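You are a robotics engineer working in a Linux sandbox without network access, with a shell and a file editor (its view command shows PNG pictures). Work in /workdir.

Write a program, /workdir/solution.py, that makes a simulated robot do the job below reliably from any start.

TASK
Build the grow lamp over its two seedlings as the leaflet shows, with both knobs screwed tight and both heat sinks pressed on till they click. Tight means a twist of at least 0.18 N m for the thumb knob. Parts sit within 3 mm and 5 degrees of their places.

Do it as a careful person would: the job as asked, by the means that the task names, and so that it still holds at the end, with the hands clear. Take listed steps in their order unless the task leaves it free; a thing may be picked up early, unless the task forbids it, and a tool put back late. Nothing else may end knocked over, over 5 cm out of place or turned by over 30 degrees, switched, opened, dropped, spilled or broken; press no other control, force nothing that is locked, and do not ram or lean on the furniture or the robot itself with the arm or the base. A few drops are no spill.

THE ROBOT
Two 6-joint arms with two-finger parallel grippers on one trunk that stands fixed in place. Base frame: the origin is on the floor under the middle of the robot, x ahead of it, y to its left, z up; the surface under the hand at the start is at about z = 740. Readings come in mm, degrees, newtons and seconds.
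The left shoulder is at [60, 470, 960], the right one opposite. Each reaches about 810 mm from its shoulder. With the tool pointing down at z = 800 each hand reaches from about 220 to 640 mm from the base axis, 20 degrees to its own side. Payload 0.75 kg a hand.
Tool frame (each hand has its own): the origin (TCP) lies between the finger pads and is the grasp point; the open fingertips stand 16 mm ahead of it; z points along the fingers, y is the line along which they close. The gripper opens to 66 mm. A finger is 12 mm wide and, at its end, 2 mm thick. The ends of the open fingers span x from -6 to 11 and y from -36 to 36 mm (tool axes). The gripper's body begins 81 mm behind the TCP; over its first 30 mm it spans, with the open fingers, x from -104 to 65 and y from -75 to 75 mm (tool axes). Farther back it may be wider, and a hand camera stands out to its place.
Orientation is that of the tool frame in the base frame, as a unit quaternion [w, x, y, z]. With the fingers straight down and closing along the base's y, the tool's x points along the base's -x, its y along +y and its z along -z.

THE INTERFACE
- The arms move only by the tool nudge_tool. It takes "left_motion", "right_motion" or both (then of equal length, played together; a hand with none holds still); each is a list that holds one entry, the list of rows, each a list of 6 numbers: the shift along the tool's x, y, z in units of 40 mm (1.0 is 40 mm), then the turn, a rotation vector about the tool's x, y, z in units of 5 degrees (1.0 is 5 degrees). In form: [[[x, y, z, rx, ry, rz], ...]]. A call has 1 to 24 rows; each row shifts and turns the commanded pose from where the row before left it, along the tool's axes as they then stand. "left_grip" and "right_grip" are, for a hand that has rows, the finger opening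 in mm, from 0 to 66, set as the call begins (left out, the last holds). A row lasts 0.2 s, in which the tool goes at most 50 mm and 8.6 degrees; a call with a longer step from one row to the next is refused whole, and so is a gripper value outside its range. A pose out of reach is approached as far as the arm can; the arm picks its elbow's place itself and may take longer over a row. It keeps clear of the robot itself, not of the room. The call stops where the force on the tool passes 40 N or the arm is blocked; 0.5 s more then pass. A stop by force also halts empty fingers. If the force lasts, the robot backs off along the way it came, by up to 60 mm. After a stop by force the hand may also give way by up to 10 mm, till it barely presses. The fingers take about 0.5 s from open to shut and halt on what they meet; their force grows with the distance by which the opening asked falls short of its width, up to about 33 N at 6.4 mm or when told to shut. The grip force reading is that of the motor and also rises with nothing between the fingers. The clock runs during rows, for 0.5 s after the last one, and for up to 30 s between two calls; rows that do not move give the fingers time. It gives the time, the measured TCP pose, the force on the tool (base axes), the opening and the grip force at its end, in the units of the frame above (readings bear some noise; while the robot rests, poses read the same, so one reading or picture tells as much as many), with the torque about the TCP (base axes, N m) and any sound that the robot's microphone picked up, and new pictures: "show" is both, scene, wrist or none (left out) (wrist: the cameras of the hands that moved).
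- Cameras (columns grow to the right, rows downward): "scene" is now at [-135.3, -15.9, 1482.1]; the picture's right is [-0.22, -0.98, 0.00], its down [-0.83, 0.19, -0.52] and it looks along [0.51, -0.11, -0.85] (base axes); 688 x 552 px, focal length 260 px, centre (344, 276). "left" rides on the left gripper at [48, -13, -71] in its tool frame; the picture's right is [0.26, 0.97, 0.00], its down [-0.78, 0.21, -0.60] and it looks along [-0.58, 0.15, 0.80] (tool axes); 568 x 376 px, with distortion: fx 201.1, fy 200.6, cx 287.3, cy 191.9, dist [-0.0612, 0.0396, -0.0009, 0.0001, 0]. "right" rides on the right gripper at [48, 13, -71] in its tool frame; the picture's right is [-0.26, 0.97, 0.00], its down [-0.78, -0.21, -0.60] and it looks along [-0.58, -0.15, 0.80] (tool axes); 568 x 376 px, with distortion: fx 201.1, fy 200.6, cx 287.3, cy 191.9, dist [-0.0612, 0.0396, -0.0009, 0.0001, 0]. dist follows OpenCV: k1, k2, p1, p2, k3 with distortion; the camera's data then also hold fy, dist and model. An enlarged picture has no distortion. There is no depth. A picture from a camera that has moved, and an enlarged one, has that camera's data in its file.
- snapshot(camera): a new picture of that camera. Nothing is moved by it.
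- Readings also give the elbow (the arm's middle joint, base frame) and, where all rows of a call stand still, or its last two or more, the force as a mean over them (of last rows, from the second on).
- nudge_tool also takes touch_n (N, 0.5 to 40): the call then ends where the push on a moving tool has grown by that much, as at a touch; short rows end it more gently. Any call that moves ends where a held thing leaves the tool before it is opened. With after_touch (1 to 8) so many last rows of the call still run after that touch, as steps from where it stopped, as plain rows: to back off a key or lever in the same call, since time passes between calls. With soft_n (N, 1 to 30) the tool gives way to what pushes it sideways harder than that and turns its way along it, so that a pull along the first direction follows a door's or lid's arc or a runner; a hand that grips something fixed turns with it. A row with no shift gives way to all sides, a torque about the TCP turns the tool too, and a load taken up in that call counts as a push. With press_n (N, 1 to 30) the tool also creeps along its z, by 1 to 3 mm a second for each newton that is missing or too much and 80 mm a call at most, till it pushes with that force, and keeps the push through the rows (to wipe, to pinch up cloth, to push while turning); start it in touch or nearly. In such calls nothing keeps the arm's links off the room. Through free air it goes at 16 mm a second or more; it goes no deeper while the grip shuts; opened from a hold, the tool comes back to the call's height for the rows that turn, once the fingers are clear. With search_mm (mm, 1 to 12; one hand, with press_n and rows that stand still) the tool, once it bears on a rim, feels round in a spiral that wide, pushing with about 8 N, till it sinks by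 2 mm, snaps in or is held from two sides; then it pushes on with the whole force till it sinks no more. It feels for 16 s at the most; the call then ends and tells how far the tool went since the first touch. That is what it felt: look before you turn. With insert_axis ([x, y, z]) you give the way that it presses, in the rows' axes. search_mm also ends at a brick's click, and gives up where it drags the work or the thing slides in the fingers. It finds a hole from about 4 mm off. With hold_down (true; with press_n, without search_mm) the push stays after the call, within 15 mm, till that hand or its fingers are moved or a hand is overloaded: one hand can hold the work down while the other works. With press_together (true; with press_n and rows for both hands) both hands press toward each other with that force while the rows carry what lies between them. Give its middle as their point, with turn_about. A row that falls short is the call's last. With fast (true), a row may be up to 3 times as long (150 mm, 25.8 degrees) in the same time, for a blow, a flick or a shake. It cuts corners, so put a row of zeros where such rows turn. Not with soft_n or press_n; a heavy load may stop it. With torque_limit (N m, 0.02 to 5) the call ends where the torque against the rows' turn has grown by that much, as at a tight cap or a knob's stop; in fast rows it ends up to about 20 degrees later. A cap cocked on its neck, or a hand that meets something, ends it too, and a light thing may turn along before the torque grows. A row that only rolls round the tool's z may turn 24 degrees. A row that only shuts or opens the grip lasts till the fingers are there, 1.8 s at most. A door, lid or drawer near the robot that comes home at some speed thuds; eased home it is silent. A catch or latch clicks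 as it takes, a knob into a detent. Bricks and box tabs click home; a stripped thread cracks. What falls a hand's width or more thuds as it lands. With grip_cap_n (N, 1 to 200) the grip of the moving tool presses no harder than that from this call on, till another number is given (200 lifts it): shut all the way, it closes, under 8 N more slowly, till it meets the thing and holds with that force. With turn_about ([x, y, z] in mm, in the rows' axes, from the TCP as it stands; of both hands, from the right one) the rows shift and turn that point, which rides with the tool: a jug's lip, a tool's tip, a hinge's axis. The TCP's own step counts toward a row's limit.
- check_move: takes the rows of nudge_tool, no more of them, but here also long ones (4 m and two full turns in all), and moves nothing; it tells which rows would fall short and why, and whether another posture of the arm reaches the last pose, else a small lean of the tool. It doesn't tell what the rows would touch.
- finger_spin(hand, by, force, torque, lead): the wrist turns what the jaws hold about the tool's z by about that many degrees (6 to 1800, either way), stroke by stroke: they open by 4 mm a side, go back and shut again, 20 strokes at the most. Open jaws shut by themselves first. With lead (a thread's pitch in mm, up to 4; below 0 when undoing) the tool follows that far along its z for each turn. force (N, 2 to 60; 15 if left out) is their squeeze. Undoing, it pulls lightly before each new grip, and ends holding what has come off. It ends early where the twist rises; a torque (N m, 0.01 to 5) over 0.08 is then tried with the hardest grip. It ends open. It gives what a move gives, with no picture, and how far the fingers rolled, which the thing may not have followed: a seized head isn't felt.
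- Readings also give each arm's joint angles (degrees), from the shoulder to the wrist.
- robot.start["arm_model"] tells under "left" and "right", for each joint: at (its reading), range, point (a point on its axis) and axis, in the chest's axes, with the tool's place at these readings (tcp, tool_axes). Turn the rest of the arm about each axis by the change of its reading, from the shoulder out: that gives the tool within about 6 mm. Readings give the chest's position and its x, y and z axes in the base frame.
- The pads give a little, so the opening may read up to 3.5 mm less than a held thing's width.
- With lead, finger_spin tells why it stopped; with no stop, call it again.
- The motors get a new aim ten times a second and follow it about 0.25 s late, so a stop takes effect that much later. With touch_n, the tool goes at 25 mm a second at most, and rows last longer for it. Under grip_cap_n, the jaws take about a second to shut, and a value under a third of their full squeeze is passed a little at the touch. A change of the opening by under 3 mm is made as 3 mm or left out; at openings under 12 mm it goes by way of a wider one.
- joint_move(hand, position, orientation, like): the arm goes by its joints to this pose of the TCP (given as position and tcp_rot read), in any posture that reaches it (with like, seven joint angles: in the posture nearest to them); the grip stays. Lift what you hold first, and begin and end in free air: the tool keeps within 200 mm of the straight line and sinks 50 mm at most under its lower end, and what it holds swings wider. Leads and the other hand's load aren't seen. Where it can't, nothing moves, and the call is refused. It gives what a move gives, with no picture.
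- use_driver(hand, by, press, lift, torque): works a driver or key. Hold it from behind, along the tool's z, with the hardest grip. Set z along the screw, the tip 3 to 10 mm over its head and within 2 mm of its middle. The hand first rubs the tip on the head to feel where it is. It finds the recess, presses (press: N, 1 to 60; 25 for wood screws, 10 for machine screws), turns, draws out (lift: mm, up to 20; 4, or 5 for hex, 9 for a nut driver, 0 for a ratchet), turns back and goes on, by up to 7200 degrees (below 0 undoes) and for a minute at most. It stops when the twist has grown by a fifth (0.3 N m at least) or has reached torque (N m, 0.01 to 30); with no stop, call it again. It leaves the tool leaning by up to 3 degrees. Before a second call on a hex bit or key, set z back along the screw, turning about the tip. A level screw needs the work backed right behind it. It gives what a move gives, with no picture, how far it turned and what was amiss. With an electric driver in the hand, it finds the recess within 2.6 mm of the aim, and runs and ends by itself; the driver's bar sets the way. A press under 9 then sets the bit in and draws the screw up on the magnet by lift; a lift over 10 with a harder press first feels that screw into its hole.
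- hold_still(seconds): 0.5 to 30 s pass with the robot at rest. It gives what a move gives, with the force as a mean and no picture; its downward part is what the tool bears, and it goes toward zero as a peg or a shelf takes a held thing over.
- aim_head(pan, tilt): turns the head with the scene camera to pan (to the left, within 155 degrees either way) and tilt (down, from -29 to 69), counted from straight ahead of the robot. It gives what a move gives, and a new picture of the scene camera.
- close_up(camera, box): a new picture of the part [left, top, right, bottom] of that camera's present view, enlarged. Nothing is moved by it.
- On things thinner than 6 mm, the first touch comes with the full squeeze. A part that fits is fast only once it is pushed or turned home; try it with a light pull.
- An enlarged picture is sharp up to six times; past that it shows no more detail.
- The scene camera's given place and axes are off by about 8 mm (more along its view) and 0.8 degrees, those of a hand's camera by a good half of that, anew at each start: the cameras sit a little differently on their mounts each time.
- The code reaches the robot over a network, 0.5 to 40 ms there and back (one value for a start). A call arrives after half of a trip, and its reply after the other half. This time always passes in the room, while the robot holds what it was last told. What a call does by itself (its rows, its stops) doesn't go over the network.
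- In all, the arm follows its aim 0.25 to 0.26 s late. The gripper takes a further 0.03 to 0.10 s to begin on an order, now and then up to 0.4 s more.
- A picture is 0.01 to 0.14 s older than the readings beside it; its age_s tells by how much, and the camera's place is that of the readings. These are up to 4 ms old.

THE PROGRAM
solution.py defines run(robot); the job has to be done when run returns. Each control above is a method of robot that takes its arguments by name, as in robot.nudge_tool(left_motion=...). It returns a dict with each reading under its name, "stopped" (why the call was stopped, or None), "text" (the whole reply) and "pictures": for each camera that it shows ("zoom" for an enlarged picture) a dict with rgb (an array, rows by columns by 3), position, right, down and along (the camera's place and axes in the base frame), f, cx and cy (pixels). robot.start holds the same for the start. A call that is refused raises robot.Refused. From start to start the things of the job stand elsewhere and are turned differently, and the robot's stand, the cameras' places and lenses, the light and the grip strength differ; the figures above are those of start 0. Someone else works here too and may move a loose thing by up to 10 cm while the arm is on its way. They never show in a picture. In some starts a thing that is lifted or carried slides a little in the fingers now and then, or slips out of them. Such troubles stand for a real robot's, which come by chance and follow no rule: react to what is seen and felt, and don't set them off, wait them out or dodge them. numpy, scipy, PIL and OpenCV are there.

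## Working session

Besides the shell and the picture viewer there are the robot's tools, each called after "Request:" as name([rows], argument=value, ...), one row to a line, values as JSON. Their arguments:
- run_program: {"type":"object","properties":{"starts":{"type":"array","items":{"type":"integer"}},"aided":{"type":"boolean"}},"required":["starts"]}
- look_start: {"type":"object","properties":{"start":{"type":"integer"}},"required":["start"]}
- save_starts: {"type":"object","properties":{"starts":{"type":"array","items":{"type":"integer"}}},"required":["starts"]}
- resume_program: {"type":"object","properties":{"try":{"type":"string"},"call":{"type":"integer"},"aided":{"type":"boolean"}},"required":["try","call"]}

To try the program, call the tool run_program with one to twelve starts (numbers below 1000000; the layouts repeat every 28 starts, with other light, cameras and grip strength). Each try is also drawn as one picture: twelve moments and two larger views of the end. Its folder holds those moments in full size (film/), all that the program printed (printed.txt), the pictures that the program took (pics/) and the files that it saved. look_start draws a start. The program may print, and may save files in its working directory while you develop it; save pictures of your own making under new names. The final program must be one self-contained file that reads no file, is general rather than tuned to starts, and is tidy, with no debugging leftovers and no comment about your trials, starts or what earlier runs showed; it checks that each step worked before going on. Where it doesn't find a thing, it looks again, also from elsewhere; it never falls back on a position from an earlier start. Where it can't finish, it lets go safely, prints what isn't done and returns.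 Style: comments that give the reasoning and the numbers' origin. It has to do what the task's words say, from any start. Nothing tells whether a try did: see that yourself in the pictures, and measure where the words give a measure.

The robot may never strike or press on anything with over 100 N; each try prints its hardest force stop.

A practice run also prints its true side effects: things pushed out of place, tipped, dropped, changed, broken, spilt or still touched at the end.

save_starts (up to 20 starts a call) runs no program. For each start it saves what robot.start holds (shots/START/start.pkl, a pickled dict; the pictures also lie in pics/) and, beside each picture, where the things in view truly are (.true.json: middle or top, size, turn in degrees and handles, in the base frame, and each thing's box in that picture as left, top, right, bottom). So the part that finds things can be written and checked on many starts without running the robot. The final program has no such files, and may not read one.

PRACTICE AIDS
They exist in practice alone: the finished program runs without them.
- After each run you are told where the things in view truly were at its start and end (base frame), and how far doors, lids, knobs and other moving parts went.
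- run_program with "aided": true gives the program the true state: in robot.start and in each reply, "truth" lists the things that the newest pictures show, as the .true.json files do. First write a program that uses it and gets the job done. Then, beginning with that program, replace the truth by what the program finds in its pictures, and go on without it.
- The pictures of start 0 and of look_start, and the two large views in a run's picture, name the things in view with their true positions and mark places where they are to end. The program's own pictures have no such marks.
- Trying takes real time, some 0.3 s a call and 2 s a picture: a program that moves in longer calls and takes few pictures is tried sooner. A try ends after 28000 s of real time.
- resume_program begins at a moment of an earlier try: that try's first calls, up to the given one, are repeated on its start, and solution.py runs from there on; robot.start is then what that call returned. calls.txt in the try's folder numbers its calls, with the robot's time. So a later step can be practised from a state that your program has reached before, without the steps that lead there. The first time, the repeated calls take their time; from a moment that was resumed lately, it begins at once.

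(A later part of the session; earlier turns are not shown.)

```bash
cd /workdir && ls && wc -l src/*.py && cat build.sh && cat src/00_head.py src/10_shapes.py src/15_parts.py
```

```text
build.sh
dev
lay.py
pics
runs
shots
solution.py
src
start0
   93 src/00_head.py
  145 src/10_shapes.py
  138 src/15_parts.py
  172 src/20_vision.py
  188 src/30_arm.py
  217 src/40_rig.py
  191 src/45_survey.py
  205 src/50_plan.py
  202 src/55_handling.py
  233 src/60_job.py
 1784 total
#!/bin/bash
# build.sh [final] | [-s checkpoint.bin] [-n stop_after] [-q] [extra.py]
cd /workdir
if [ "$1" = final ]; then cat src/*.py > solution.py; exit; fi
S=""; N=99; V=True; X=""
while [ $# -gt 0 ]; do case $1 in -s) S=$(base64 -w0 $2); python3 -c "import pickle,zlib;print('resume at call',pickle.loads(zlib.decompress(open('$2','rb').read()))['n'])"; shift;; -n) N=$2; shift;; -q) V=False;; *) X=$1;; esac; shift; done
{ cat src/*.py; echo; echo "STATE='$S'; STOP_AFTER=$N; VERBOSE=$V; TRACED='mount pick put let_go calibrate screw press drag make_room set_aside open_up recover survey find_lamp move_lamp forget'.split()"; cat dev/wrap.py $X; } > solution.py
python3 -c "exec(open('solution.py').read())"
import copy
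import itertools
import re

import cv2
import numpy as np
from scipy import ndimage
from scipy.optimize import least_squares
from scipy.spatial.transform import Rotation

inv = np.linalg.inv
norm = np.linalg.norm
TABLE = 740.0  # height of the work top (task text)
UP = np.array([0.0, 0.0, 1.0])


class Trouble(Exception):
    """A step did not work out."""


# ---------------------------------------------------------------- poses (mm, degrees)

def turn(vector):
    return cv2.Rodrigues(np.radians(np.asarray(vector, float)))[0]


def turn_of(rot):
    return np.degrees(Rotation.from_matrix(rot).as_rotvec())


def pose(at=(0, 0, 0), by=(0, 0, 0)):
    """4x4 pose from a position and a rotation (vector or matrix)."""
    m = np.eye(4)
    m[:3, :3] = by if np.ndim(by) == 2 else turn(by)
    m[:3, 3] = at
    return m


def apply(m, points):
    return np.asarray(points) @ m[:3, :3].T + m[:3, 3]


def shifted(m, by):
    return pose(by) @ m


def raised(m, height):
    return shifted(m, height * UP)


def yaw_of(m):
    return np.degrees(np.arctan2(m[1, 0], m[0, 0]))


def tilt_of(m):
    return np.degrees(np.arccos(np.clip(m[2, 2], -1, 1)))


def upright(at, yaw=0.0):
    return pose(at, (0, 0, yaw))


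def standing(m):
    return upright(m[:3, 3], yaw_of(m))


def swivel(point, angle):
    """A turn about the upright line through a point."""
    return upright(point, angle) @ pose(-np.asarray(point))


def wrap(angle, period=360.0):
    return (angle + period / 2) % period - period / 2


def between(a, b, part):
    """The pose that part of the straight way from a to b."""
    return pose(a[:3, 3] + part * (b[:3, 3] - a[:3, 3]),
                turn(part * turn_of(b[:3, :3] @ a[:3, :3].T)) @ a[:3, :3])


def span_of(a, b):
    """The length of that way; a degree of turn counts as 5 mm."""
    return max(norm(b[:3, 3] - a[:3, 3]), 5 * norm(turn_of(a[:3, :3].T @ b[:3, :3])))


def tool_pose(at, heading=0.0, lean=0.0):
    """Fingers down, then leant towards heading; they close level, across the heading.

    The hand camera looks along the heading. With a positive lean it hangs under the fingers.
    """
    return pose(at, turn((0, 0, heading)) @ turn((0, 180 - lean, 0)))


# ---------------------------------------------------------------- shapes

# In Lab: the direction in which each colour differs from the table and the other parts.
BLACK, WHITE, GREEN, BLUE = (-1, 0, 0), (0.6, 0, -0.8), (-0.3, -0.95, 0), (-0.5, 0, -0.87)
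PINK, CLAY, WOOD, STEEL = (0, 0.87, -0.5), (-0.45, 0.85, 0.25), (-0.7, 0.3, 0.65), (0, 0, 0)


class Edges:
    """Edge samples: place, direction, outward direction, expected colour step, weight."""

    def __init__(self, table):
        self.table = table
        self.at, self.along, self.out, self.hue = (table[:, i:i + 3] for i in (0, 3, 6, 9))
        self.weight = table[:, 12]

    def only(self, keep):
        return Edges(self.table[keep])


class Solid:
    """A profile swept round an upright axis, or round a rectangle of half sizes core.

    The profile runs counter-clockwise in (radius, height). Each point carries the weight of its ring of
    edges where that is an outline and where it is a crease, and that of the side edges up to the next point.
    lobes is the height of eight waves round it; bevel is how much its rounded corners lack.
    """

    def __init__(self, hue, profile, at=(0, 0), core=None, spacing=2.5, lobes=0.0, bevel=0.0):
        self.hue, self.at, self.core = hue, np.array([*at, 0.0]), core
        self.spacing, self.lobes, self.bevel = spacing, lobes, bevel
        self.profile = np.array([[*point, 0, 0, 0][:5] for point in profile], float)
        self.corner = self.profile[:, :2].min(0) - 0.2
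        cells = np.round((self.profile[:, :2] - self.corner) * 10).astype(np.int32)
        filled = cv2.fillPoly(np.zeros(cells.max(0)[::-1] + 3, np.uint8), [cells], 1)
        self.filled = cv2.erode(filled, np.ones((3, 3), np.uint8)) > 0
        self.hull = np.vstack([self.ring(r, z)[0] + self.at for r, z in self.profile[:, :2] if r > 0])

    def radius(self, points):
        x, y = points[..., 0] - self.at[0], points[..., 1] - self.at[1]
        if self.core is None:
            return np.hypot(x, y) - (self.lobes and self.lobes * np.cos(8 * np.arctan2(y, x)))
        return np.maximum(np.maximum(np.abs(x) - self.core[0], np.abs(y) - self.core[1]), 0)

    def contains(self, points):
        rows, columns = self.filled.shape
        r = np.clip((np.maximum(self.radius(points), 0.2) - self.corner[0]) * 10 + 0.5, 0, columns - 1)
        z = np.clip((points[..., 2] - self.corner[1]) * 10 + 0.5, 0, rows - 1)
        return self.filled[z.astype(int), r.astype(int)]

    def ring(self, r, z):
        """Points round the solid and the level outward direction at each."""
        if self.core is None:
            angle = np.linspace(0, 2 * np.pi, max(12, int(2 * np.pi * r / self.spacing)), endpoint=False)
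            out = np.column_stack([np.cos(angle), np.sin(angle), 0 * angle])
            points = (r + self.lobes * np.cos(8 * angle))[:, None] * out + z * UP
            out = np.cross(np.roll(points, -1, 0) - np.roll(points, 1, 0), UP) if self.lobes else out
            return points, out / norm(out, axis=1)[:, None]
        points, outs = [], []
        for axis, sign in itertools.product((0, 1), (-1, 1)):
            half = self.core[1 - axis] + r
            count = max(3, int(2 * half / self.spacing))
            out = np.tile(sign * np.eye(3)[axis], (count, 1))
            points.append((self.core[axis] + r) * out + z * UP
                          + np.outer(np.linspace(-half, half, count + 2)[1:-1], np.eye(3)[1 - axis]))
            outs.append(out)
        return np.vstack(points), np.vstack(outs)

    def edges(self, eye):
        """Rows of edge samples that face the eye; an edge is an outline where only one of its faces does."""
        eye, rows = eye - self.at, [np.zeros((0, 13))]

        def add(points, along, first, second, outline, crease):
            facing = sum(((eye - points) * face).sum(1) > 0 for face in (first, second))
            weight = np.choose(facing, [0, outline, crease])
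            rows.append(np.column_stack([points + self.at, along + 0 * points, first + second + 0 * points,
                                         np.outer(facing == 1, self.hue), weight])[weight > 0])

        run = np.roll(self.profile[:, :2], -1, 0) - self.profile[:, :2]
        normals = run[:, ::-1] * (1, -1) / norm(run, axis=1)[:, None]
        for i, (r, z, outline, crease, side) in enumerate(self.profile):
            (nr, nz), (dr, dz) = normals[i], run[i]
            if outline or crease:
                points, out = self.ring(r, z)
                add(points, np.cross(UP, out), normals[i - 1, 0] * out + normals[i - 1, 1] * UP, nr * out + nz * UP,
                    outline, crease)
            if not side:
                continue
            part = np.linspace(0, 1, max(2, int(norm(run[i]) / self.spacing)) + 2)[1:-1, None]
            if self.core is not None:
                for sx, sy in itertools.product((-1, 1), (-1, 1)):
                    out = np.array([sx, sy, 0])
                    points = out * (*self.core, 0) + (r + part * dr - self.bevel) * out + (z + part * dz) * UP
                    add(points, dr * out + dz * UP, np.array([sx * nr, 0, nz]), np.array([0, sy * nr, nz]), side,
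                        0.3 * side)
                continue
            grazing = (r - nz * (eye[2] - z) / nr) / np.hypot(*eye[:2])
            for sign in (-1, 1) if abs(grazing) < 0.9 else ():
                angle = np.arctan2(eye[1], eye[0]) + sign * np.arccos(grazing)
                out = np.array([np.cos(angle), np.sin(angle), 0])
                row = np.r_[dr * out + dz * UP, nr * out + nz * UP, self.hue, side]
                rows.append(np.column_stack([self.at + (r + part * dr) * out + (z + part * dz) * UP,
                                             np.tile(row, (len(part), 1))]))
        return np.vstack(rows)


class Shape:
    """Solids with upright bores (x, y, radius) through them. The origin is the middle of the foot."""

    def __init__(self, *solids, bores=()):
        self.solids, self.bores = solids, bores
        self.hull = np.vstack([solid.hull for solid in solids])
        self.low, self.high = self.hull.min(0) - 0.5, self.hull.max(0) + 0.5

    def contains(self, points, hue=None):
        inside = np.zeros(points.shape[:-1], bool)
        for solid in self.solids:
            if hue is None or solid.hue == hue:
                inside |= solid.contains(points)
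        for x, y, r in self.bores:
            inside &= np.hypot(points[..., 0] - x, points[..., 1] - y) > r + 0.1
        return inside

    def hides(self, points, eye, hue=None, sign=1):
        """Whether the shape lies on the way from each point to the eye (sign -1: behind the point)."""
        ray = sign * (eye - points) / norm(eye - points, axis=1)[:, None] + 1e-9
        ends = np.sort([(self.low - points) / ray, (self.high - points) / ray], axis=0)
        enter, leave = np.maximum(ends[0].max(1), 0.8), ends[1].min(1)
        hit = enter < leave
        depth = enter[hit, None] + np.outer((leave - enter)[hit], np.linspace(0, 1, 40) ** 1.5)
        hit[hit] = self.contains(points[hit, None] + depth[..., None] * ray[hit, None], hue).any(1)
        return hit

    def edges(self, eye):
        tables = []
        for solid in self.solids:
            edges = Edges(solid.edges(eye))
            # An outline that lies over more of the same colour is only a crease.
            own = edges.hue.any(1) & self.hides(edges.at + 0.5 * edges.out, eye, solid.hue, -1)
            edges.hue[own] = 0
            edges.weight[own] *= 0.4
            tables.append(edges.table)
        edges = Edges(np.vstack(tables))
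        return edges.only(~self.hides(edges.at + 0.1 * edges.out, eye))



# ---------------------------------------------------------------- the parts (sizes measured in close-ups)

HOLE, STUD = 52.0, 118.0  # from the lamp's middle to its big holes and to its posts
PLATE, SHOULDER, POST_TOP, BAR_TOP = 14.5, 140.0, 164.0, 14.0


class Kind:
    """A sort of part: its shape, and how it is gripped.

    symmetry is the turn that leaves it looking the same (0: round); keyed says that its turn counts at its
    place. tip is the lowest height on it that the fingertips may go to; headings and offsets list the grips.
    fill is how much of its picture must have its colour; thread how far it has to be screwed down.
    """

    def __init__(self, name, shape, symmetry=0, keyed=False, width=0.0, tip=0.0, headings=range(0, 360, 15),
                 offsets=(0,), force=200, bulk=None, fill=0.5, thread=0.0):
        self.name, self.shape, self.symmetry, self.keyed = name, shape, symmetry, keyed
        self.width, self.tip, self.headings, self.offsets, self.force = width, tip, headings, offsets, force
        self.bulk = [solid.hull for solid in shape.solids + ((bulk,) if bulk else ())]
        self.height = max(hull[:, 2].max() for hull in self.bulk)
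        self.radius, self.fill, self.thread = norm(shape.hull[:, :2], axis=1).max(), fill, thread
        self.opening = min(66.0, width + 20)
        self.hover = self.height - tip + 12  # how far above the grip the open fingers are clear of it
        self.per_mm = np.degrees(1 / max(shape.high[0], 25))  # the turn that moves its ends by 1 mm
        self.surround = 35 if name == "bar" else shape.high[0] * 1.25 + 15  # how much round its place is looked at

    def grip(self, heading, lean, offset=0.0):
        """The tool's pose in the part's frame. The pads bear 9 mm ahead of the TCP and end 16 mm ahead of it."""
        c, s = np.cos(np.radians(lean)), np.sin(np.radians(lean))
        return upright((0, 0, 0), heading) @ tool_pose((-offset - 9 * s, 0, self.tip + 16 * c + 6 * s), 0, lean)


BASE = Kind("base", Shape(
    Solid(WHITE, [(0, 0), (3.6, 0), (6, 2.4, .4), (6, PLATE - 2.4, .4), (3.6, PLATE, .4), (0, PLATE)],
          core=(130, 44), spacing=6),
    Solid(WHITE, [(5.8, 14), (9, 14), (9, 20.5, .2, .2), (5.8, 20.5, .2, .3)], core=(90, 33), spacing=6),
    *[Solid(BLACK, [(10.3, 10), (14.3, 10), (14.3, PLATE, 1, 1, 1), (14.3, 38, 1, .5), (12.3, 38, 0, .3),
                    (10.3, 36, 0, .3)], (x, 0), (0, 0)) for x in (-STUD, STUD)]), 180)

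SAUCER = Kind("saucer", Shape(
    Solid(GREEN, [(0, 0), (7.3, 0), (8, 1, 1), (8, 12.2, 1), (7.2, 13, 1), (5.3, 13, 0, .3), (5.3, 2.5), (0, 2.5)],
          core=(87, 30), spacing=4),
    *[Solid(GREEN, [(21.4, 2.5, 0, .2), (24, 2.5, 0, .2), (24, 12.5, .7, .7), (21.4, 12.5, .7, .7)], (x, 0))
      for x in (-HOLE, HOLE)],
    Solid(GREEN, [(0, 2.5), (6, 2.5), (6, 33.3, .4, .3), (0, 34)], core=(0, 9.5))),
    180, True, width=12, tip=14, headings=(90, 270))

# Only the pot is fitted in pictures, but its leaves take room. It is thin plastic, so the grip is capped.
POT = Kind("pot", Shape(
    Solid(CLAY, [(0, 0), (20.1, 0, 1, 0, 1), (24.3, 38.5), (26.2, 38.5, 1, .3, 1), (26.2, 50.5, 1, .5),
                 (24.1, 50.5, 0, 1), (24.1, 46), (0, 46)])),
    width=52.4, tip=33, force=15, fill=0.12, bulk=Solid(GREEN, [(0, 50), (30, 50), (30, 80), (0, 80)]))

POST = Kind("post", Shape(
    Solid(STEEL, [(0, 0), (9.7, .3, 1, .5), (10, 1, 0, 0, .5), (10, SHOULDER - 1), (9.7, SHOULDER - .3, 1, .5),
                  (9, SHOULDER), (0, SHOULDER)], core=(0, 0), bevel=0.28),
    Solid(STEEL, [(0, SHOULDER), (3.9, SHOULDER, 0, 0, .5), (3.9, 162, .3, 0, .5), (2.95, POST_TOP, 1, .5),
                  (0, POST_TOP)], spacing=1.2)),
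    90, True, width=20, tip=105, headings=(0, 90, 180, 270))

HOLDER = Kind("post holder", Shape(
    Solid(WOOD, [(0, 0), (5, 0, 1), (5, 10, 1, .3), (0, 10)], core=(17, 53), spacing=4),
    *[Solid(WOOD, [(11.7, 9), (16.7, 9, 0, 0, .5), (16.7, 28, .5, .5), (11.7, 28, 0, .7)], (0, y), (0, 0))
      for y in (-33, 33)]), 180, fill=0.2)

BAR_BORES = [(sign * x, 0, r) for sign in (-1, 1) for x, r in ((HOLE, 18.2), (STUD, 4.2))]
BAR = Kind("bar", Shape(
    Solid(WHITE, [(0, 0), (5, 0, .7, 0, .5), (5, BAR_TOP, .7, .3), (0, BAR_TOP)], core=(129, 21), spacing=5),
    *[Solid(WHITE, [(r, 0, .3, .3), (r + 2, 0), (r + 2, BAR_TOP), (r, BAR_TOP, 1, 1)], (x, y), spacing=1 + r / 12)
      for x, y, r in BAR_BORES], bores=BAR_BORES),
    180, True, width=52, tip=1.5, headings=(0, 180), offsets=(0, 30, 60, 90, 115))

KNOB = Kind("knob", Shape(
    Solid(BLACK, [(0, 0), (9, 0, 1, .5, 1), (9, 15), (0, 15)], spacing=1.5),
    Solid(BLACK, [(0, 13.5), (13.8, 13.5, 1, .2), (13.8, 24.8, 1, .2), (12.6, 26, 1, .2), (0, 26)],
          spacing=1.2, lobes=0.7)),
    45, width=28.5, tip=11, thread=7)

SHADE = Kind("shade", Shape(
    Solid(BLACK, [(14, 0), (16.4, 0, 1), (17.9, 1.5, 1, 0, 1), (17.9, 26), (23, 26, 1, .2, 1), (23, 37, 1, .4),
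                  (20, 37, 0, .2, 1), (20, 42.5, 1, .2), (18.5, 44, 1, .4), (14.5, 44, 0, .3), (13.3, 42.8, 0, .3),
                  (13.3, 36), (8.8, 36, .5, .3), (8.8, 26, .5, .3)])),
    width=46, tip=27.5)

MODULE = Kind("light module", Shape(
    Solid(PINK, [(0, 0), (12, 0, 1), (13, 1, 1, 0, 1), (13, 17, 1, .2), (12, 18, 1, .2), (9, 18, 0, 1),
                 (6, 18, 0, 1), (3, 18, 0, 1), (0, 18)], spacing=2)),
    width=26, tip=9)

SINK = Kind("heat sink", Shape(
    Solid(BLUE, [(0, 17), (20.4, 17), (20.4, 0), (24, 0, 1, .5, 1), (24, 22, 1, .3), (0, 22)]),
    *[Solid(BLUE, [(0, 21), (1, 21, 0, 0, .3), (1, 31, .7, .4), (0, 31)], (6 * i, 0), (0, half - 1), spacing=3.5)
      for i, half in enumerate((14, 19.7, 22.6, 23.6, 22.6, 19.7, 14), -3)]),
    180, True, width=48, tip=4)

# The shut fingertips press on top of the fins, across them so that they can't wedge between two.
FINS = Kind("heat sink", SINK.shape, width=-20, tip=31, headings=[h % 360 for h in range(-45, 226, 15) if not 45 < h < 135])

# Sections of one finger: z, x from and to, y from and to (outwards from its pad); tool axes.
FINGER = [(17, -6.5, 7.5, 0, 3), (-25, -17, 19, 1.5, 20), (-50, -24, 26, 3, 29), (-64, -28, 30, 4, 31)]


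def finger_sections(gap, side):
    return np.array([[(x, side * (gap / 2 + y), z) for x in (x0, x1) for y in (y0, y1)]
                     for z, x0, x1, y0, y1 in FINGER], float)


def grid(*spans, pitch=14.0):
    """Points that fill a box."""
    return np.array(list(itertools.product(*[np.linspace(a, b, int(np.ceil((b - a) / pitch)) + 1) for a, b in spans])))


# The gripper behind its fingers, with some room to spare: finger rail, camera bracket, camera, motor.
BODY = np.vstack([grid((-36, 36), (-80, 80), (-74, -74)), grid((-24, 24), (-80, 80), (-112, -112)),
                  grid((-109, -36), (-48, 48), (-76, -76)), grid((-109, -109), (-48, 48), (-140, -90)),
                  grid((40, 70), (-36, 36), (-60, -60)), grid((72, 72), (-36, 36), (-115, -74)),
                  grid((45, 45), (-42, 42), (-225, -120))])


def gripper_points(gap):
    corners = np.array([finger_sections(gap, side) for side in (-1, 1)])
    fingers = np.linspace(corners[:, :-1], corners[:, 1:], 4).reshape(-1, 3)
    return np.vstack([fingers - (0, 0, 1), BODY])


class Thing:
    """A part as last seen."""

    def __init__(self, kind, m):
        self.kind, self.pose = kind, m
        self.measured = self.fitted = False  # seen by a hand's camera; built in
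        self.seen_from = 1000.0  # the camera's distance when it was last measured as a place for another part

    @property
    def at(self):
        return self.pose[:3, 3]
```

```bash
cd /workdir && cat src/20_vision.py src/30_arm.py
```

```text
# ---------------------------------------------------------------- pictures and outline fitting

SEEN = 0.45  # the share of an outline that must lie on edges; a wrong match gets about 0.3


def camera_pose(picture):
    u, _, v = np.linalg.svd(np.column_stack([picture["right"], picture["down"], picture["along"]]))
    return pose(picture["position"], u @ v)


def jogged(m, step, frame):
    """The pose m moved by a step (shifts, turns) given in that frame of the part."""
    return m @ frame @ pose(step[:3], step[3:]) @ inv(frame)


class View:
    """An enlarged (so undistorted) picture, with the camera's pose and whatever blocks its sight."""

    def __init__(self, picture, camera):
        self.rgb = picture["rgb"]
        self.lab = cv2.cvtColor(self.rgb.astype(np.float32) / 255, cv2.COLOR_RGB2Lab)
        self.f = picture["f"]
        self.middle = np.array([picture["cx"], picture["cy"]]) - 0.5
        self.size = np.array(self.rgb.shape[1::-1])
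        self.camera = camera
        self.blocked = np.zeros(self.rgb.shape[:2], np.uint8)

    def pixels(self, points, camera=None):
        seen = apply(inv(self.camera if camera is None else camera), points)
        return self.middle + self.f * seen[..., :2] / np.maximum(seen[..., 2:], 5.0)

    def block(self, corners):
        """Mark the picture of a convex body as not to be trusted."""
        hull = cv2.convexHull(np.clip(self.pixels(corners), -2e4, 2e4).astype(np.int32))
        cv2.fillConvexPoly(self.blocked, hull, 1)

    def open_at(self, uv):
        x, y = np.clip(np.round(uv), 0, self.size - 1).astype(int).T
        return (uv > 3).all(1) & (uv < self.size - 4).all(1) & (self.blocked[y, x] == 0)

    def on_plane(self, uv, height):
        ray = self.camera[:3, :3] @ np.append((np.asarray(uv) - self.middle) / self.f, 1)
        return self.camera[:3, 3] + ray * (height - self.camera[2, 3]) / ray[2]

    def scale(self, point):
        """Pixels per mm at that point."""
        return self.f / max(apply(inv(self.camera), point)[2], 20.0)

    def outline(self, shape, m, others=()):
        """The edges of the shape at pose m that this view shows: samples, pixels, outward normals."""
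        eye = self.camera[:3, 3]
        edges = shape.edges(apply(inv(m), eye))
        points = apply(m, edges.at)
        uv = self.pixels(points)
        keep = self.open_at(uv)
        for other, where in others:
            keep[keep] = ~other.hides(apply(inv(where), points[keep]), apply(inv(where), eye))
        edges, points, uv = edges.only(keep), points[keep], uv[keep]
        along = self.pixels(points + 0.05 * edges.along @ m[:3, :3].T) - uv
        normal = along[:, ::-1] * (1, -1) / (norm(along, axis=1)[:, None] + 1e-9)
        outward = self.pixels(points + 0.05 * edges.out @ m[:3, :3].T) - uv
        return edges, uv, normal * np.where((normal * outward).sum(1) < 0, -1, 1)[:, None]

    def find_edges(self, edges, uv, normal, span):
        """Look span pixels either way along each normal; gives the offsets and strengths of the best steps."""
        steps = np.arange(-span - 2, span + 2.01, 0.5)
        profile = 0
        for aside in (-2, -1, 0, 1, 2):
            at = (uv + aside * normal[:, ::-1] * (1, -1))[:, None] + steps[:, None] * normal[:, None]
            profile = profile + cv2.remap(self.lab, at.astype(np.float32), None, cv2.INTER_LINEAR,
                                          borderMode=cv2.BORDER_REPLICATE) / 5
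        change, steps = profile[:, :-4] - profile[:, 4:], steps[2:-2]
        # Against other things a part's colour says which way the step must go; a crease may go either way.
        strength = np.where(edges.hue.any(1)[:, None], np.maximum((change * edges.hue[:, None]).sum(2), 0),
                            norm(change, axis=2))
        peak = np.zeros(strength.shape, bool)
        peak[:, 1:-1] = (strength[:, 1:-1] >= strength[:, 2:]) & (strength[:, 1:-1] > strength[:, :-2])
        best = np.clip((np.sqrt(strength) * peak * np.exp(-(steps / span) ** 2)).argmax(1), 1, len(steps) - 2)
        a, b, c = (strength[np.arange(len(uv)), best + k] for k in (-1, 0, 1))
        offset = steps[best] + 0.25 * np.clip((a - c) / np.minimum(a - 2 * b + c, -1e-6), -2, 2)
        return offset, b * peak[np.arange(len(uv)), best]

    def search(self, shape, m, extent, others=(), frame=np.eye(4), budget=5000):
        """Try a grid of poses within extent of m (steps as in jogged); gives the best score and pose."""
        edges, uv, normal = self.outline(shape, m, others)
        if len(uv) < 8:
            return 0.0, m
        few = slice(None, None, len(uv) // 160 + 1)
        edges, uv, normal, extent = edges.only(few), uv[few], normal[few], np.array(extent, float)
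        # The grid is as fine as the budget allows, and the picture is blurred to match it.
        travel = extent * [np.percentile(norm(self.pixels(apply(jogged(m, d, frame), edges.at)) - uv, axis=1), 80)
                           for d in np.eye(6)]
        pitch = 1.5
        while np.prod(2 * np.round(travel / pitch) + 1) > budget:
            pitch *= 1.15
        counts = np.round(travel / pitch).astype(int)
        grid = np.array(list(itertools.product(*[np.arange(-n, n + 1) / max(n, 1) for n in counts])))
        moves = grid * extent
        turned = apply(inv(frame), edges.at) @ Rotation.from_rotvec(-moves[:, 3:], degrees=True).as_matrix()
        shrink = max(1.0, pitch / 2)
        small = cv2.resize(cv2.GaussianBlur(self.lab, (0, 0), 0.45 * pitch), None, fx=1 / shrink, fy=1 / shrink)
        gx, gy = (cv2.Sobel(small, cv2.CV_32F, dx, 1 - dx) * pitch / shrink / 6 for dx in (1, 0))
        cells = np.clip((self.pixels(apply(m @ frame, turned + moves[:, None, :3])) + 0.5) / shrink, 0,
                        np.array(small.shape[1::-1]) - 1).astype(int)
        score = np.zeros(len(moves))
        for i, ((c, s), hue, weight) in enumerate(zip(normal, edges.hue, edges.weight)):
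            x, y = gx[cells[:, i, 1], cells[:, i, 0]], gy[cells[:, i, 1], cells[:, i, 0]]
            step = np.maximum(-(c * x + s * y) @ hue, 0) if hue.any() else norm(c * x + s * y, axis=1)
            score += weight * np.tanh(np.maximum(step - norm(c * y - s * x, axis=1), 0) / 5)
        score *= (1 - 0.03 * (grid ** 2).sum(1)) / (edges.weight.sum() + 3)
        best = jogged(m, moves[score.argmax()], frame)
        if pitch > 3.5:
            return self.search(shape, best, extent * np.minimum(1.7 / np.maximum(counts, 1), 0.7), others, frame)
        return score.max(), best


def edge_weights(edges, offset, strength, span):
    """Faint edges and those far off the outline count for little."""
    return edges.weight * np.clip(strength / 8, 0, 1) / (1 + (offset / (0.3 * span)) ** 2) ** 2


def fit(views, shape, start, freedom, spans=(2.5, 1.5, 1.0, 0.7), others=(), prior=None, frame=np.eye(4)):
    """Refine a pose till the shape's edges lie on those in the views.

    freedom is how far the pose may be from the prior (steps as in jogged), spans how far
    edges are sought in each round (mm). Gives the pose, the matched share of the outline and the covariance.
    """
    m, prior, stiffness = start, start if prior is None else prior, np.diag(1 / np.square(freedom, dtype=float))
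    for span_mm in spans:
        found = []
        for view in views:
            edges, uv, normal = view.outline(shape, m, others)
            if len(uv):
                span = max(2.0, span_mm * view.scale(m[:3, 3]))
                offset, strength = view.find_edges(edges, uv, normal, span)
                found.append((view, edges, uv + offset[:, None] * normal, normal, strength, span))
        if not found:
            return m, 0.0, inv(stiffness)
        for _ in range(3):
            drift = inv(prior @ frame) @ m @ frame
            lhs, rhs = stiffness.copy(), -stiffness @ np.r_[drift[:3, 3], turn_of(drift[:3, :3])]
            matched = total = 0
            for view, edges, target, normal, strength, span in found:
                miss = [((view.pixels(apply(jogged(m, d, frame), edges.at)) - target) * normal).sum(1)
                        for d in np.vstack([np.zeros(6), 0.01 * np.eye(6)])]
                slope = (np.column_stack(miss[1:]) - miss[0][:, None]) / 0.01
                # Neighbouring samples err alike, so each is taken as good to half a search span only.
                weight = edge_weights(edges, miss[0], strength, span) / (0.5 * span) ** 2
                lhs += slope.T @ (weight[:, None] * slope)
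                rhs -= slope.T @ (weight * miss[0])
                matched += edges.weight[(np.abs(miss[0]) < 0.55 * span) & (strength > 2.5)].sum()
                total += edges.weight.sum()
            step = np.linalg.solve(lhs, rhs)
            m, share = jogged(m, step, frame), matched / (total + 3)
    return m, share, inv(lhs)



def locate(views, shape, m, extent, freedom, others=(), frame=np.eye(4)):
    """Search the first view within extent of m, then fit in all; gives what fit gives."""
    count = int(np.ceil(extent[5] / 12))  # the outline is worked out anew every 24 degrees
    yaws = (np.arange(count) * 2 + 1 - count) * extent[5] / count if count else [0]
    extent = (*extent[:5], extent[5] / max(count, 1))
    _, start = max((views[0].search(shape, jogged(m, (0, 0, 0, 0, 0, yaw), frame), extent, others, frame)
                    for yaw in yaws), key=lambda found: found[0])
    # The prior keeps the height and tilt that are expected, at the place and turn that were found.
    drift = inv(m @ frame) @ start @ frame
    prior = jogged(m, (*drift[:2, 3], 0, 0, 0, yaw_of(drift)), frame)
    pixel = 1 / views[0].scale(start[:3, 3])
    return fit(views, shape, start, freedom, np.maximum((1.6, 1.1, 0.7, 0.6), np.array((6, 4, 3, 2.5)) * pixel),
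               others, prior, frame)

# ---------------------------------------------------------------- the arms

UPPER_ARM, FOREARM, HAND = np.array([60.0, 0.0, 300.0]), 300.0, 199.8  # from arm_model
JOINT_LOW = np.array([-170, -100, 2, -170, -100, -170.0])  # arm_model's ranges, less a margin
JOINT_HIGH = np.array([170, 68, 172, 170, 120, 170.0])
STRETCH = 598.0  # shoulder to wrist; the links add up to 606, and the aim must be free to lead
# A sliding joint trails its aim by this much (degrees); the shoulder's share grows with the arm's reach.
FRICTION = np.array([0.13, 0.0, 0.40, 0.22, 0.22, 0.18])
SHOULDER_FRICTION = 0.0022  # degrees per mm of reach
STIFFNESS = np.array([43, 265, 227, 78, 37, 10.4])  # N m per radian, from the forces read while pressing


def about_y(angle):
    c, s = np.cos(np.radians(angle)), np.sin(np.radians(angle))
    return np.array([[c, 0, s], [0, 1, 0], [-s, 0, c]])


def about_z(angle):
    c, s = np.cos(np.radians(angle)), np.sin(np.radians(angle))
    return np.array([[c, -s, 0], [s, c, 0], [0, 0, 1]])


class Arm:
    """One arm. Poses given to it and read from it are true ones, with the joints' zero errors taken out.

    The controller's aim can't be read, so it is tracked here. Each joint trails that aim by its
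    friction and sags a little; moves lead the aim by the one and learn the other as they go.
    """

    def __init__(self, rig, name):
        self.rig, self.name = rig, name
        self.sign = 1 if name == "right" else -1
        model = rig.robot.start["arm_model"][name]
        self.shoulder = np.array(model["point"][1]) + np.round(rig.robot.start["chest position"])
        self.zero = np.zeros(6)  # true joint angles less read ones
        self.bias = np.array([0, -0.4, 0.1, 0, -0.2, 0])  # aim less angle, friction aside
        self.way = np.zeros(6)  # -1 to 1: which way each joint last slid
        self.read(rig.robot.start)
        self.plan, self.aim = self.q, self.chain(self.q)[2]  # where the joints should be; what the controller is told
        self.lens = rig.robot.start["pictures"][name]
        self.nominal_mount = inv(self.aim) @ camera_pose(self.lens)
        self.mount = self.nominal_mount
        self.opening = 66.0
        self.load = self.hold = None  # the thing in the fingers, and its pose in the tool's frame
        self.source = None  # where it stood, and the grip that took it

    def chain(self, q):
        """Joint points, joint axes and tool pose at these angles."""
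        s = self.sign
        swing = about_z(s * q[0])
        elbow = self.shoulder + swing @ about_y(q[1]) @ UPPER_ARM
        fore = swing @ about_y(q[1] + q[2])
        wrist = elbow + FOREARM * fore[:, 2]
        hand = fore @ about_z(s * q[3]) @ about_y(q[4])
        points = np.array([self.shoulder, self.shoulder, elbow, wrist, wrist, wrist])
        axes = np.array([s * UP, swing[:, 1], swing[:, 1], s * fore[:, 2], hand[:, 1], s * hand[:, 2]])
        return points, axes, pose(wrist + HAND * hand[:, 2], hand @ about_z(s * q[5]))

    def solve(self, m):
        """Joint angles for a pose, elbow up and wrist bent down; out of reach, the arm is stretched."""
        x, y, z = m[:3, 3] - HAND * m[:3, 2] - self.shoulder
        upper, span = norm(UPPER_ARM), norm([x, y, z])
        bend = np.arccos(np.clip((span ** 2 - upper ** 2 - FOREARM ** 2) / (2 * upper * FOREARM), -1, 1))
        lift = np.arctan2(np.hypot(x, y), z) - np.arctan2(FOREARM * np.sin(bend), upper + FOREARM * np.cos(bend))
        crook = np.arctan2(UPPER_ARM[0], UPPER_ARM[2])
        swing, q1, q2 = np.degrees([np.arctan2(y, x), lift - crook, bend + crook])
        r = (about_z(swing) @ about_y(q1 + q2)).T @ m[:3, :3]
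        q3, q4, q5 = np.degrees([np.arctan2(r[1, 2], r[0, 2]), np.arccos(np.clip(r[2, 2], -1, 1)),
                                 np.arctan2(r[2, 1], -r[2, 0])])
        return np.array([self.sign * swing, q1, q2, self.sign * q3, q4, self.sign * q5])

    def angles(self, m):
        """The read angles at which the tool truly stands at m."""
        return self.solve(m) - self.zero

    def true_pose(self, q):
        return self.chain(q + self.zero)[2]

    def slack(self, m):
        """How far inside its reach (mm) and joint ranges (degrees) the arm is at m; below 0 it can't."""
        if norm(m[:3, 3] - HAND * m[:3, 2] - self.shoulder) > STRETCH + 6:
            return -10.0
        q = self.angles(m)
        span = norm(self.chain(q)[0][3] - self.shoulder)
        # The wrist is kept well bent and the forearm little rolled: a straight wrist flips over.
        return min(STRETCH - span, *(q - JOINT_LOW), *(JOINT_HIGH - q), q[4] - 15, 75 - abs(q[3]))

    def read(self, reply):
        """Fuse the readings of pose (0.1 mm, 0.12 degrees) and joints (0.1 degrees) into joint angles."""
        q = np.delete(np.array(reply[self.name + "_joint angles"], float), 2)
        w, x, y, z = reply[self.name + "_tcp_rot"]
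        points, axes, m = self.chain(q)
        miss = np.r_[(reply[self.name + "_position"] - m[:3, 3]) / 0.1,
                     turn_of(Rotation.from_quat([x, y, z, w]).as_matrix() @ m[:3, :3].T) / 0.12, np.zeros(6)]
        slope = np.vstack([np.radians(np.cross(axes, m[:3, 3] - points).T) / 0.1, axes.T / 0.12, np.eye(6) / 0.1])
        self.q = q + np.linalg.lstsq(slope, miss, rcond=None)[0]
        self.gap = reply[self.name + "_finger_gap"]

    @property
    def tool(self):
        return self.true_pose(self.q)

    def send(self, aims, **options):
        """Play a list of aim poses as rows; ends at the first stop and tells why."""
        longest = 126 if options.get("fast") else 42  # a row may turn by 8.6 degrees, a fast one three times that
        aims = [between(a, b, (i + 1) / count) for a, b in zip([self.aim] + aims, aims)
                for count in [int(span_of(a, b) / longest) + 1] for i in range(count)]
        for first in range(0, len(aims), 24):
            rows, before = [], self.aim
            for aim in aims[first:first + 24]:
                step = inv(before) @ aim
                rows.append([*map(float, step[:3, 3] / 40), *map(float, turn_of(step[:3, :3]) / 5)])
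                before = aim
            reply = self.rig.call("nudge_tool", **{self.name + "_motion": [rows], self.name + "_grip": self.opening},
                                  **options)
            stop = reply["stopped"] or ("out of reach" if "out of reach" in reply["text"] else None)
            self.aim = before
            if stop:
                self.plan, self.aim, self.way = self.q, self.chain(self.q)[2], 0 * self.way
            if self.lost_load():
                raise Trouble(f"the {self.load.kind.name} slipped out of the fingers")
            if stop:
                return stop
        return None

    def lost_load(self):
        return self.load is not None and self.gap < self.load.kind.width - 6

    def paced(self, path, pace):
        """The way through these joint angles cut into rows of up to pace mm, easing in and out."""
        path = np.array([self.plan] + list(path))
        fine = np.vstack([path[:1]] + [np.linspace(a, b, int(np.abs(b - a).max() / 2) + 2)[1:]
                                       for a, b in zip(path, path[1:])])
        poses = [self.chain(q)[2] for q in fine]
        way = np.cumsum([0] + [span_of(a, b) + 1e-6 for a, b in zip(poses, poses[1:])])
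        steps = []
        while sum(steps) < way[-1]:
            count = len(steps) + 1
            steps = [min(pace, 4 * 2.2 ** i, 2.5 * 2.0 ** (count - 1 - i)) for i in range(count)]
        marks = np.cumsum(steps) * way[-1] / sum(steps)
        return np.column_stack([np.interp(marks, way, column) for column in fine.T])

    def follow(self, path, pace=30.0, learn=0.7, **options):
        """Go through a list of joint angles (with no pace, one a row). learn is 0 where the hand may touch."""
        start, aims = self.plan, []
        for q in self.paced(path, pace) if pace else path:
            self.plan, self.way = q, np.clip(self.way + (q - self.plan) / 0.03, -1, 1)
            friction = FRICTION.copy()
            friction[1] = SHOULDER_FRICTION * norm((self.chain(q)[0][3] - self.shoulder)[:2])
            aims.append(self.chain(q + self.bias + self.way * friction)[2])
        stop = self.send(aims, **options)
        driven = (np.abs(self.way) > 0.9) & (np.abs(self.plan - start) > 0.02)
        self.bias += learn * driven * np.clip(self.plan - self.q, -1, 1)
        return stop

    def line(self, goal, pace=15.0, learn=0.7):
        """Straight to a pose."""
        here = self.true_pose(self.plan)
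        count = int(span_of(here, goal) / 10) + 1
        return self.follow([self.angles(between(here, goal, (i + 1) / count)) for i in range(count)], pace, learn)

    def glide(self, goal, point=(0, 0, 0), side=0.5, spin=1.0):
        """Come down on a pose again and again, till that point of the tool is within side mm of its upright line.

        A joint that sticks may be anywhere in its friction band. So each is made to slide in from one side;
        then a stroke repeats to 0.4 mm, and the arm can go on down with no joint turning back.
        """
        q = self.angles(goal)
        top = self.angles(raised(goal, 12)) - q
        top = np.where(top < 0, -1, 1) * np.maximum(np.abs(top), 0.3)
        for learn in (0.8, 0.5, 0.4, 0.4):
            self.follow([q + part * top for part in (1, 1, 0.55, 0.2, 0)], None, 0)
            self.bias += learn * np.clip(q - self.q, -1, 1)
            miss = apply(self.tool, point) - apply(goal, point)
            if norm(miss[:2]) < side and abs(miss[2]) < 2.5 and abs(wrap(yaw_of(self.tool) - yaw_of(goal))) < spin:
                return

    def relax(self):
        """Stop pushing."""
        self.plan, self.way = self.q, 0 * self.way
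        self.follow([self.q], None)

    def grip(self, opening, force=200, rows=1):
        self.opening = float(opening)
        self.send([self.aim] * rows, grip_cap_n=force)
        return self.gap
```

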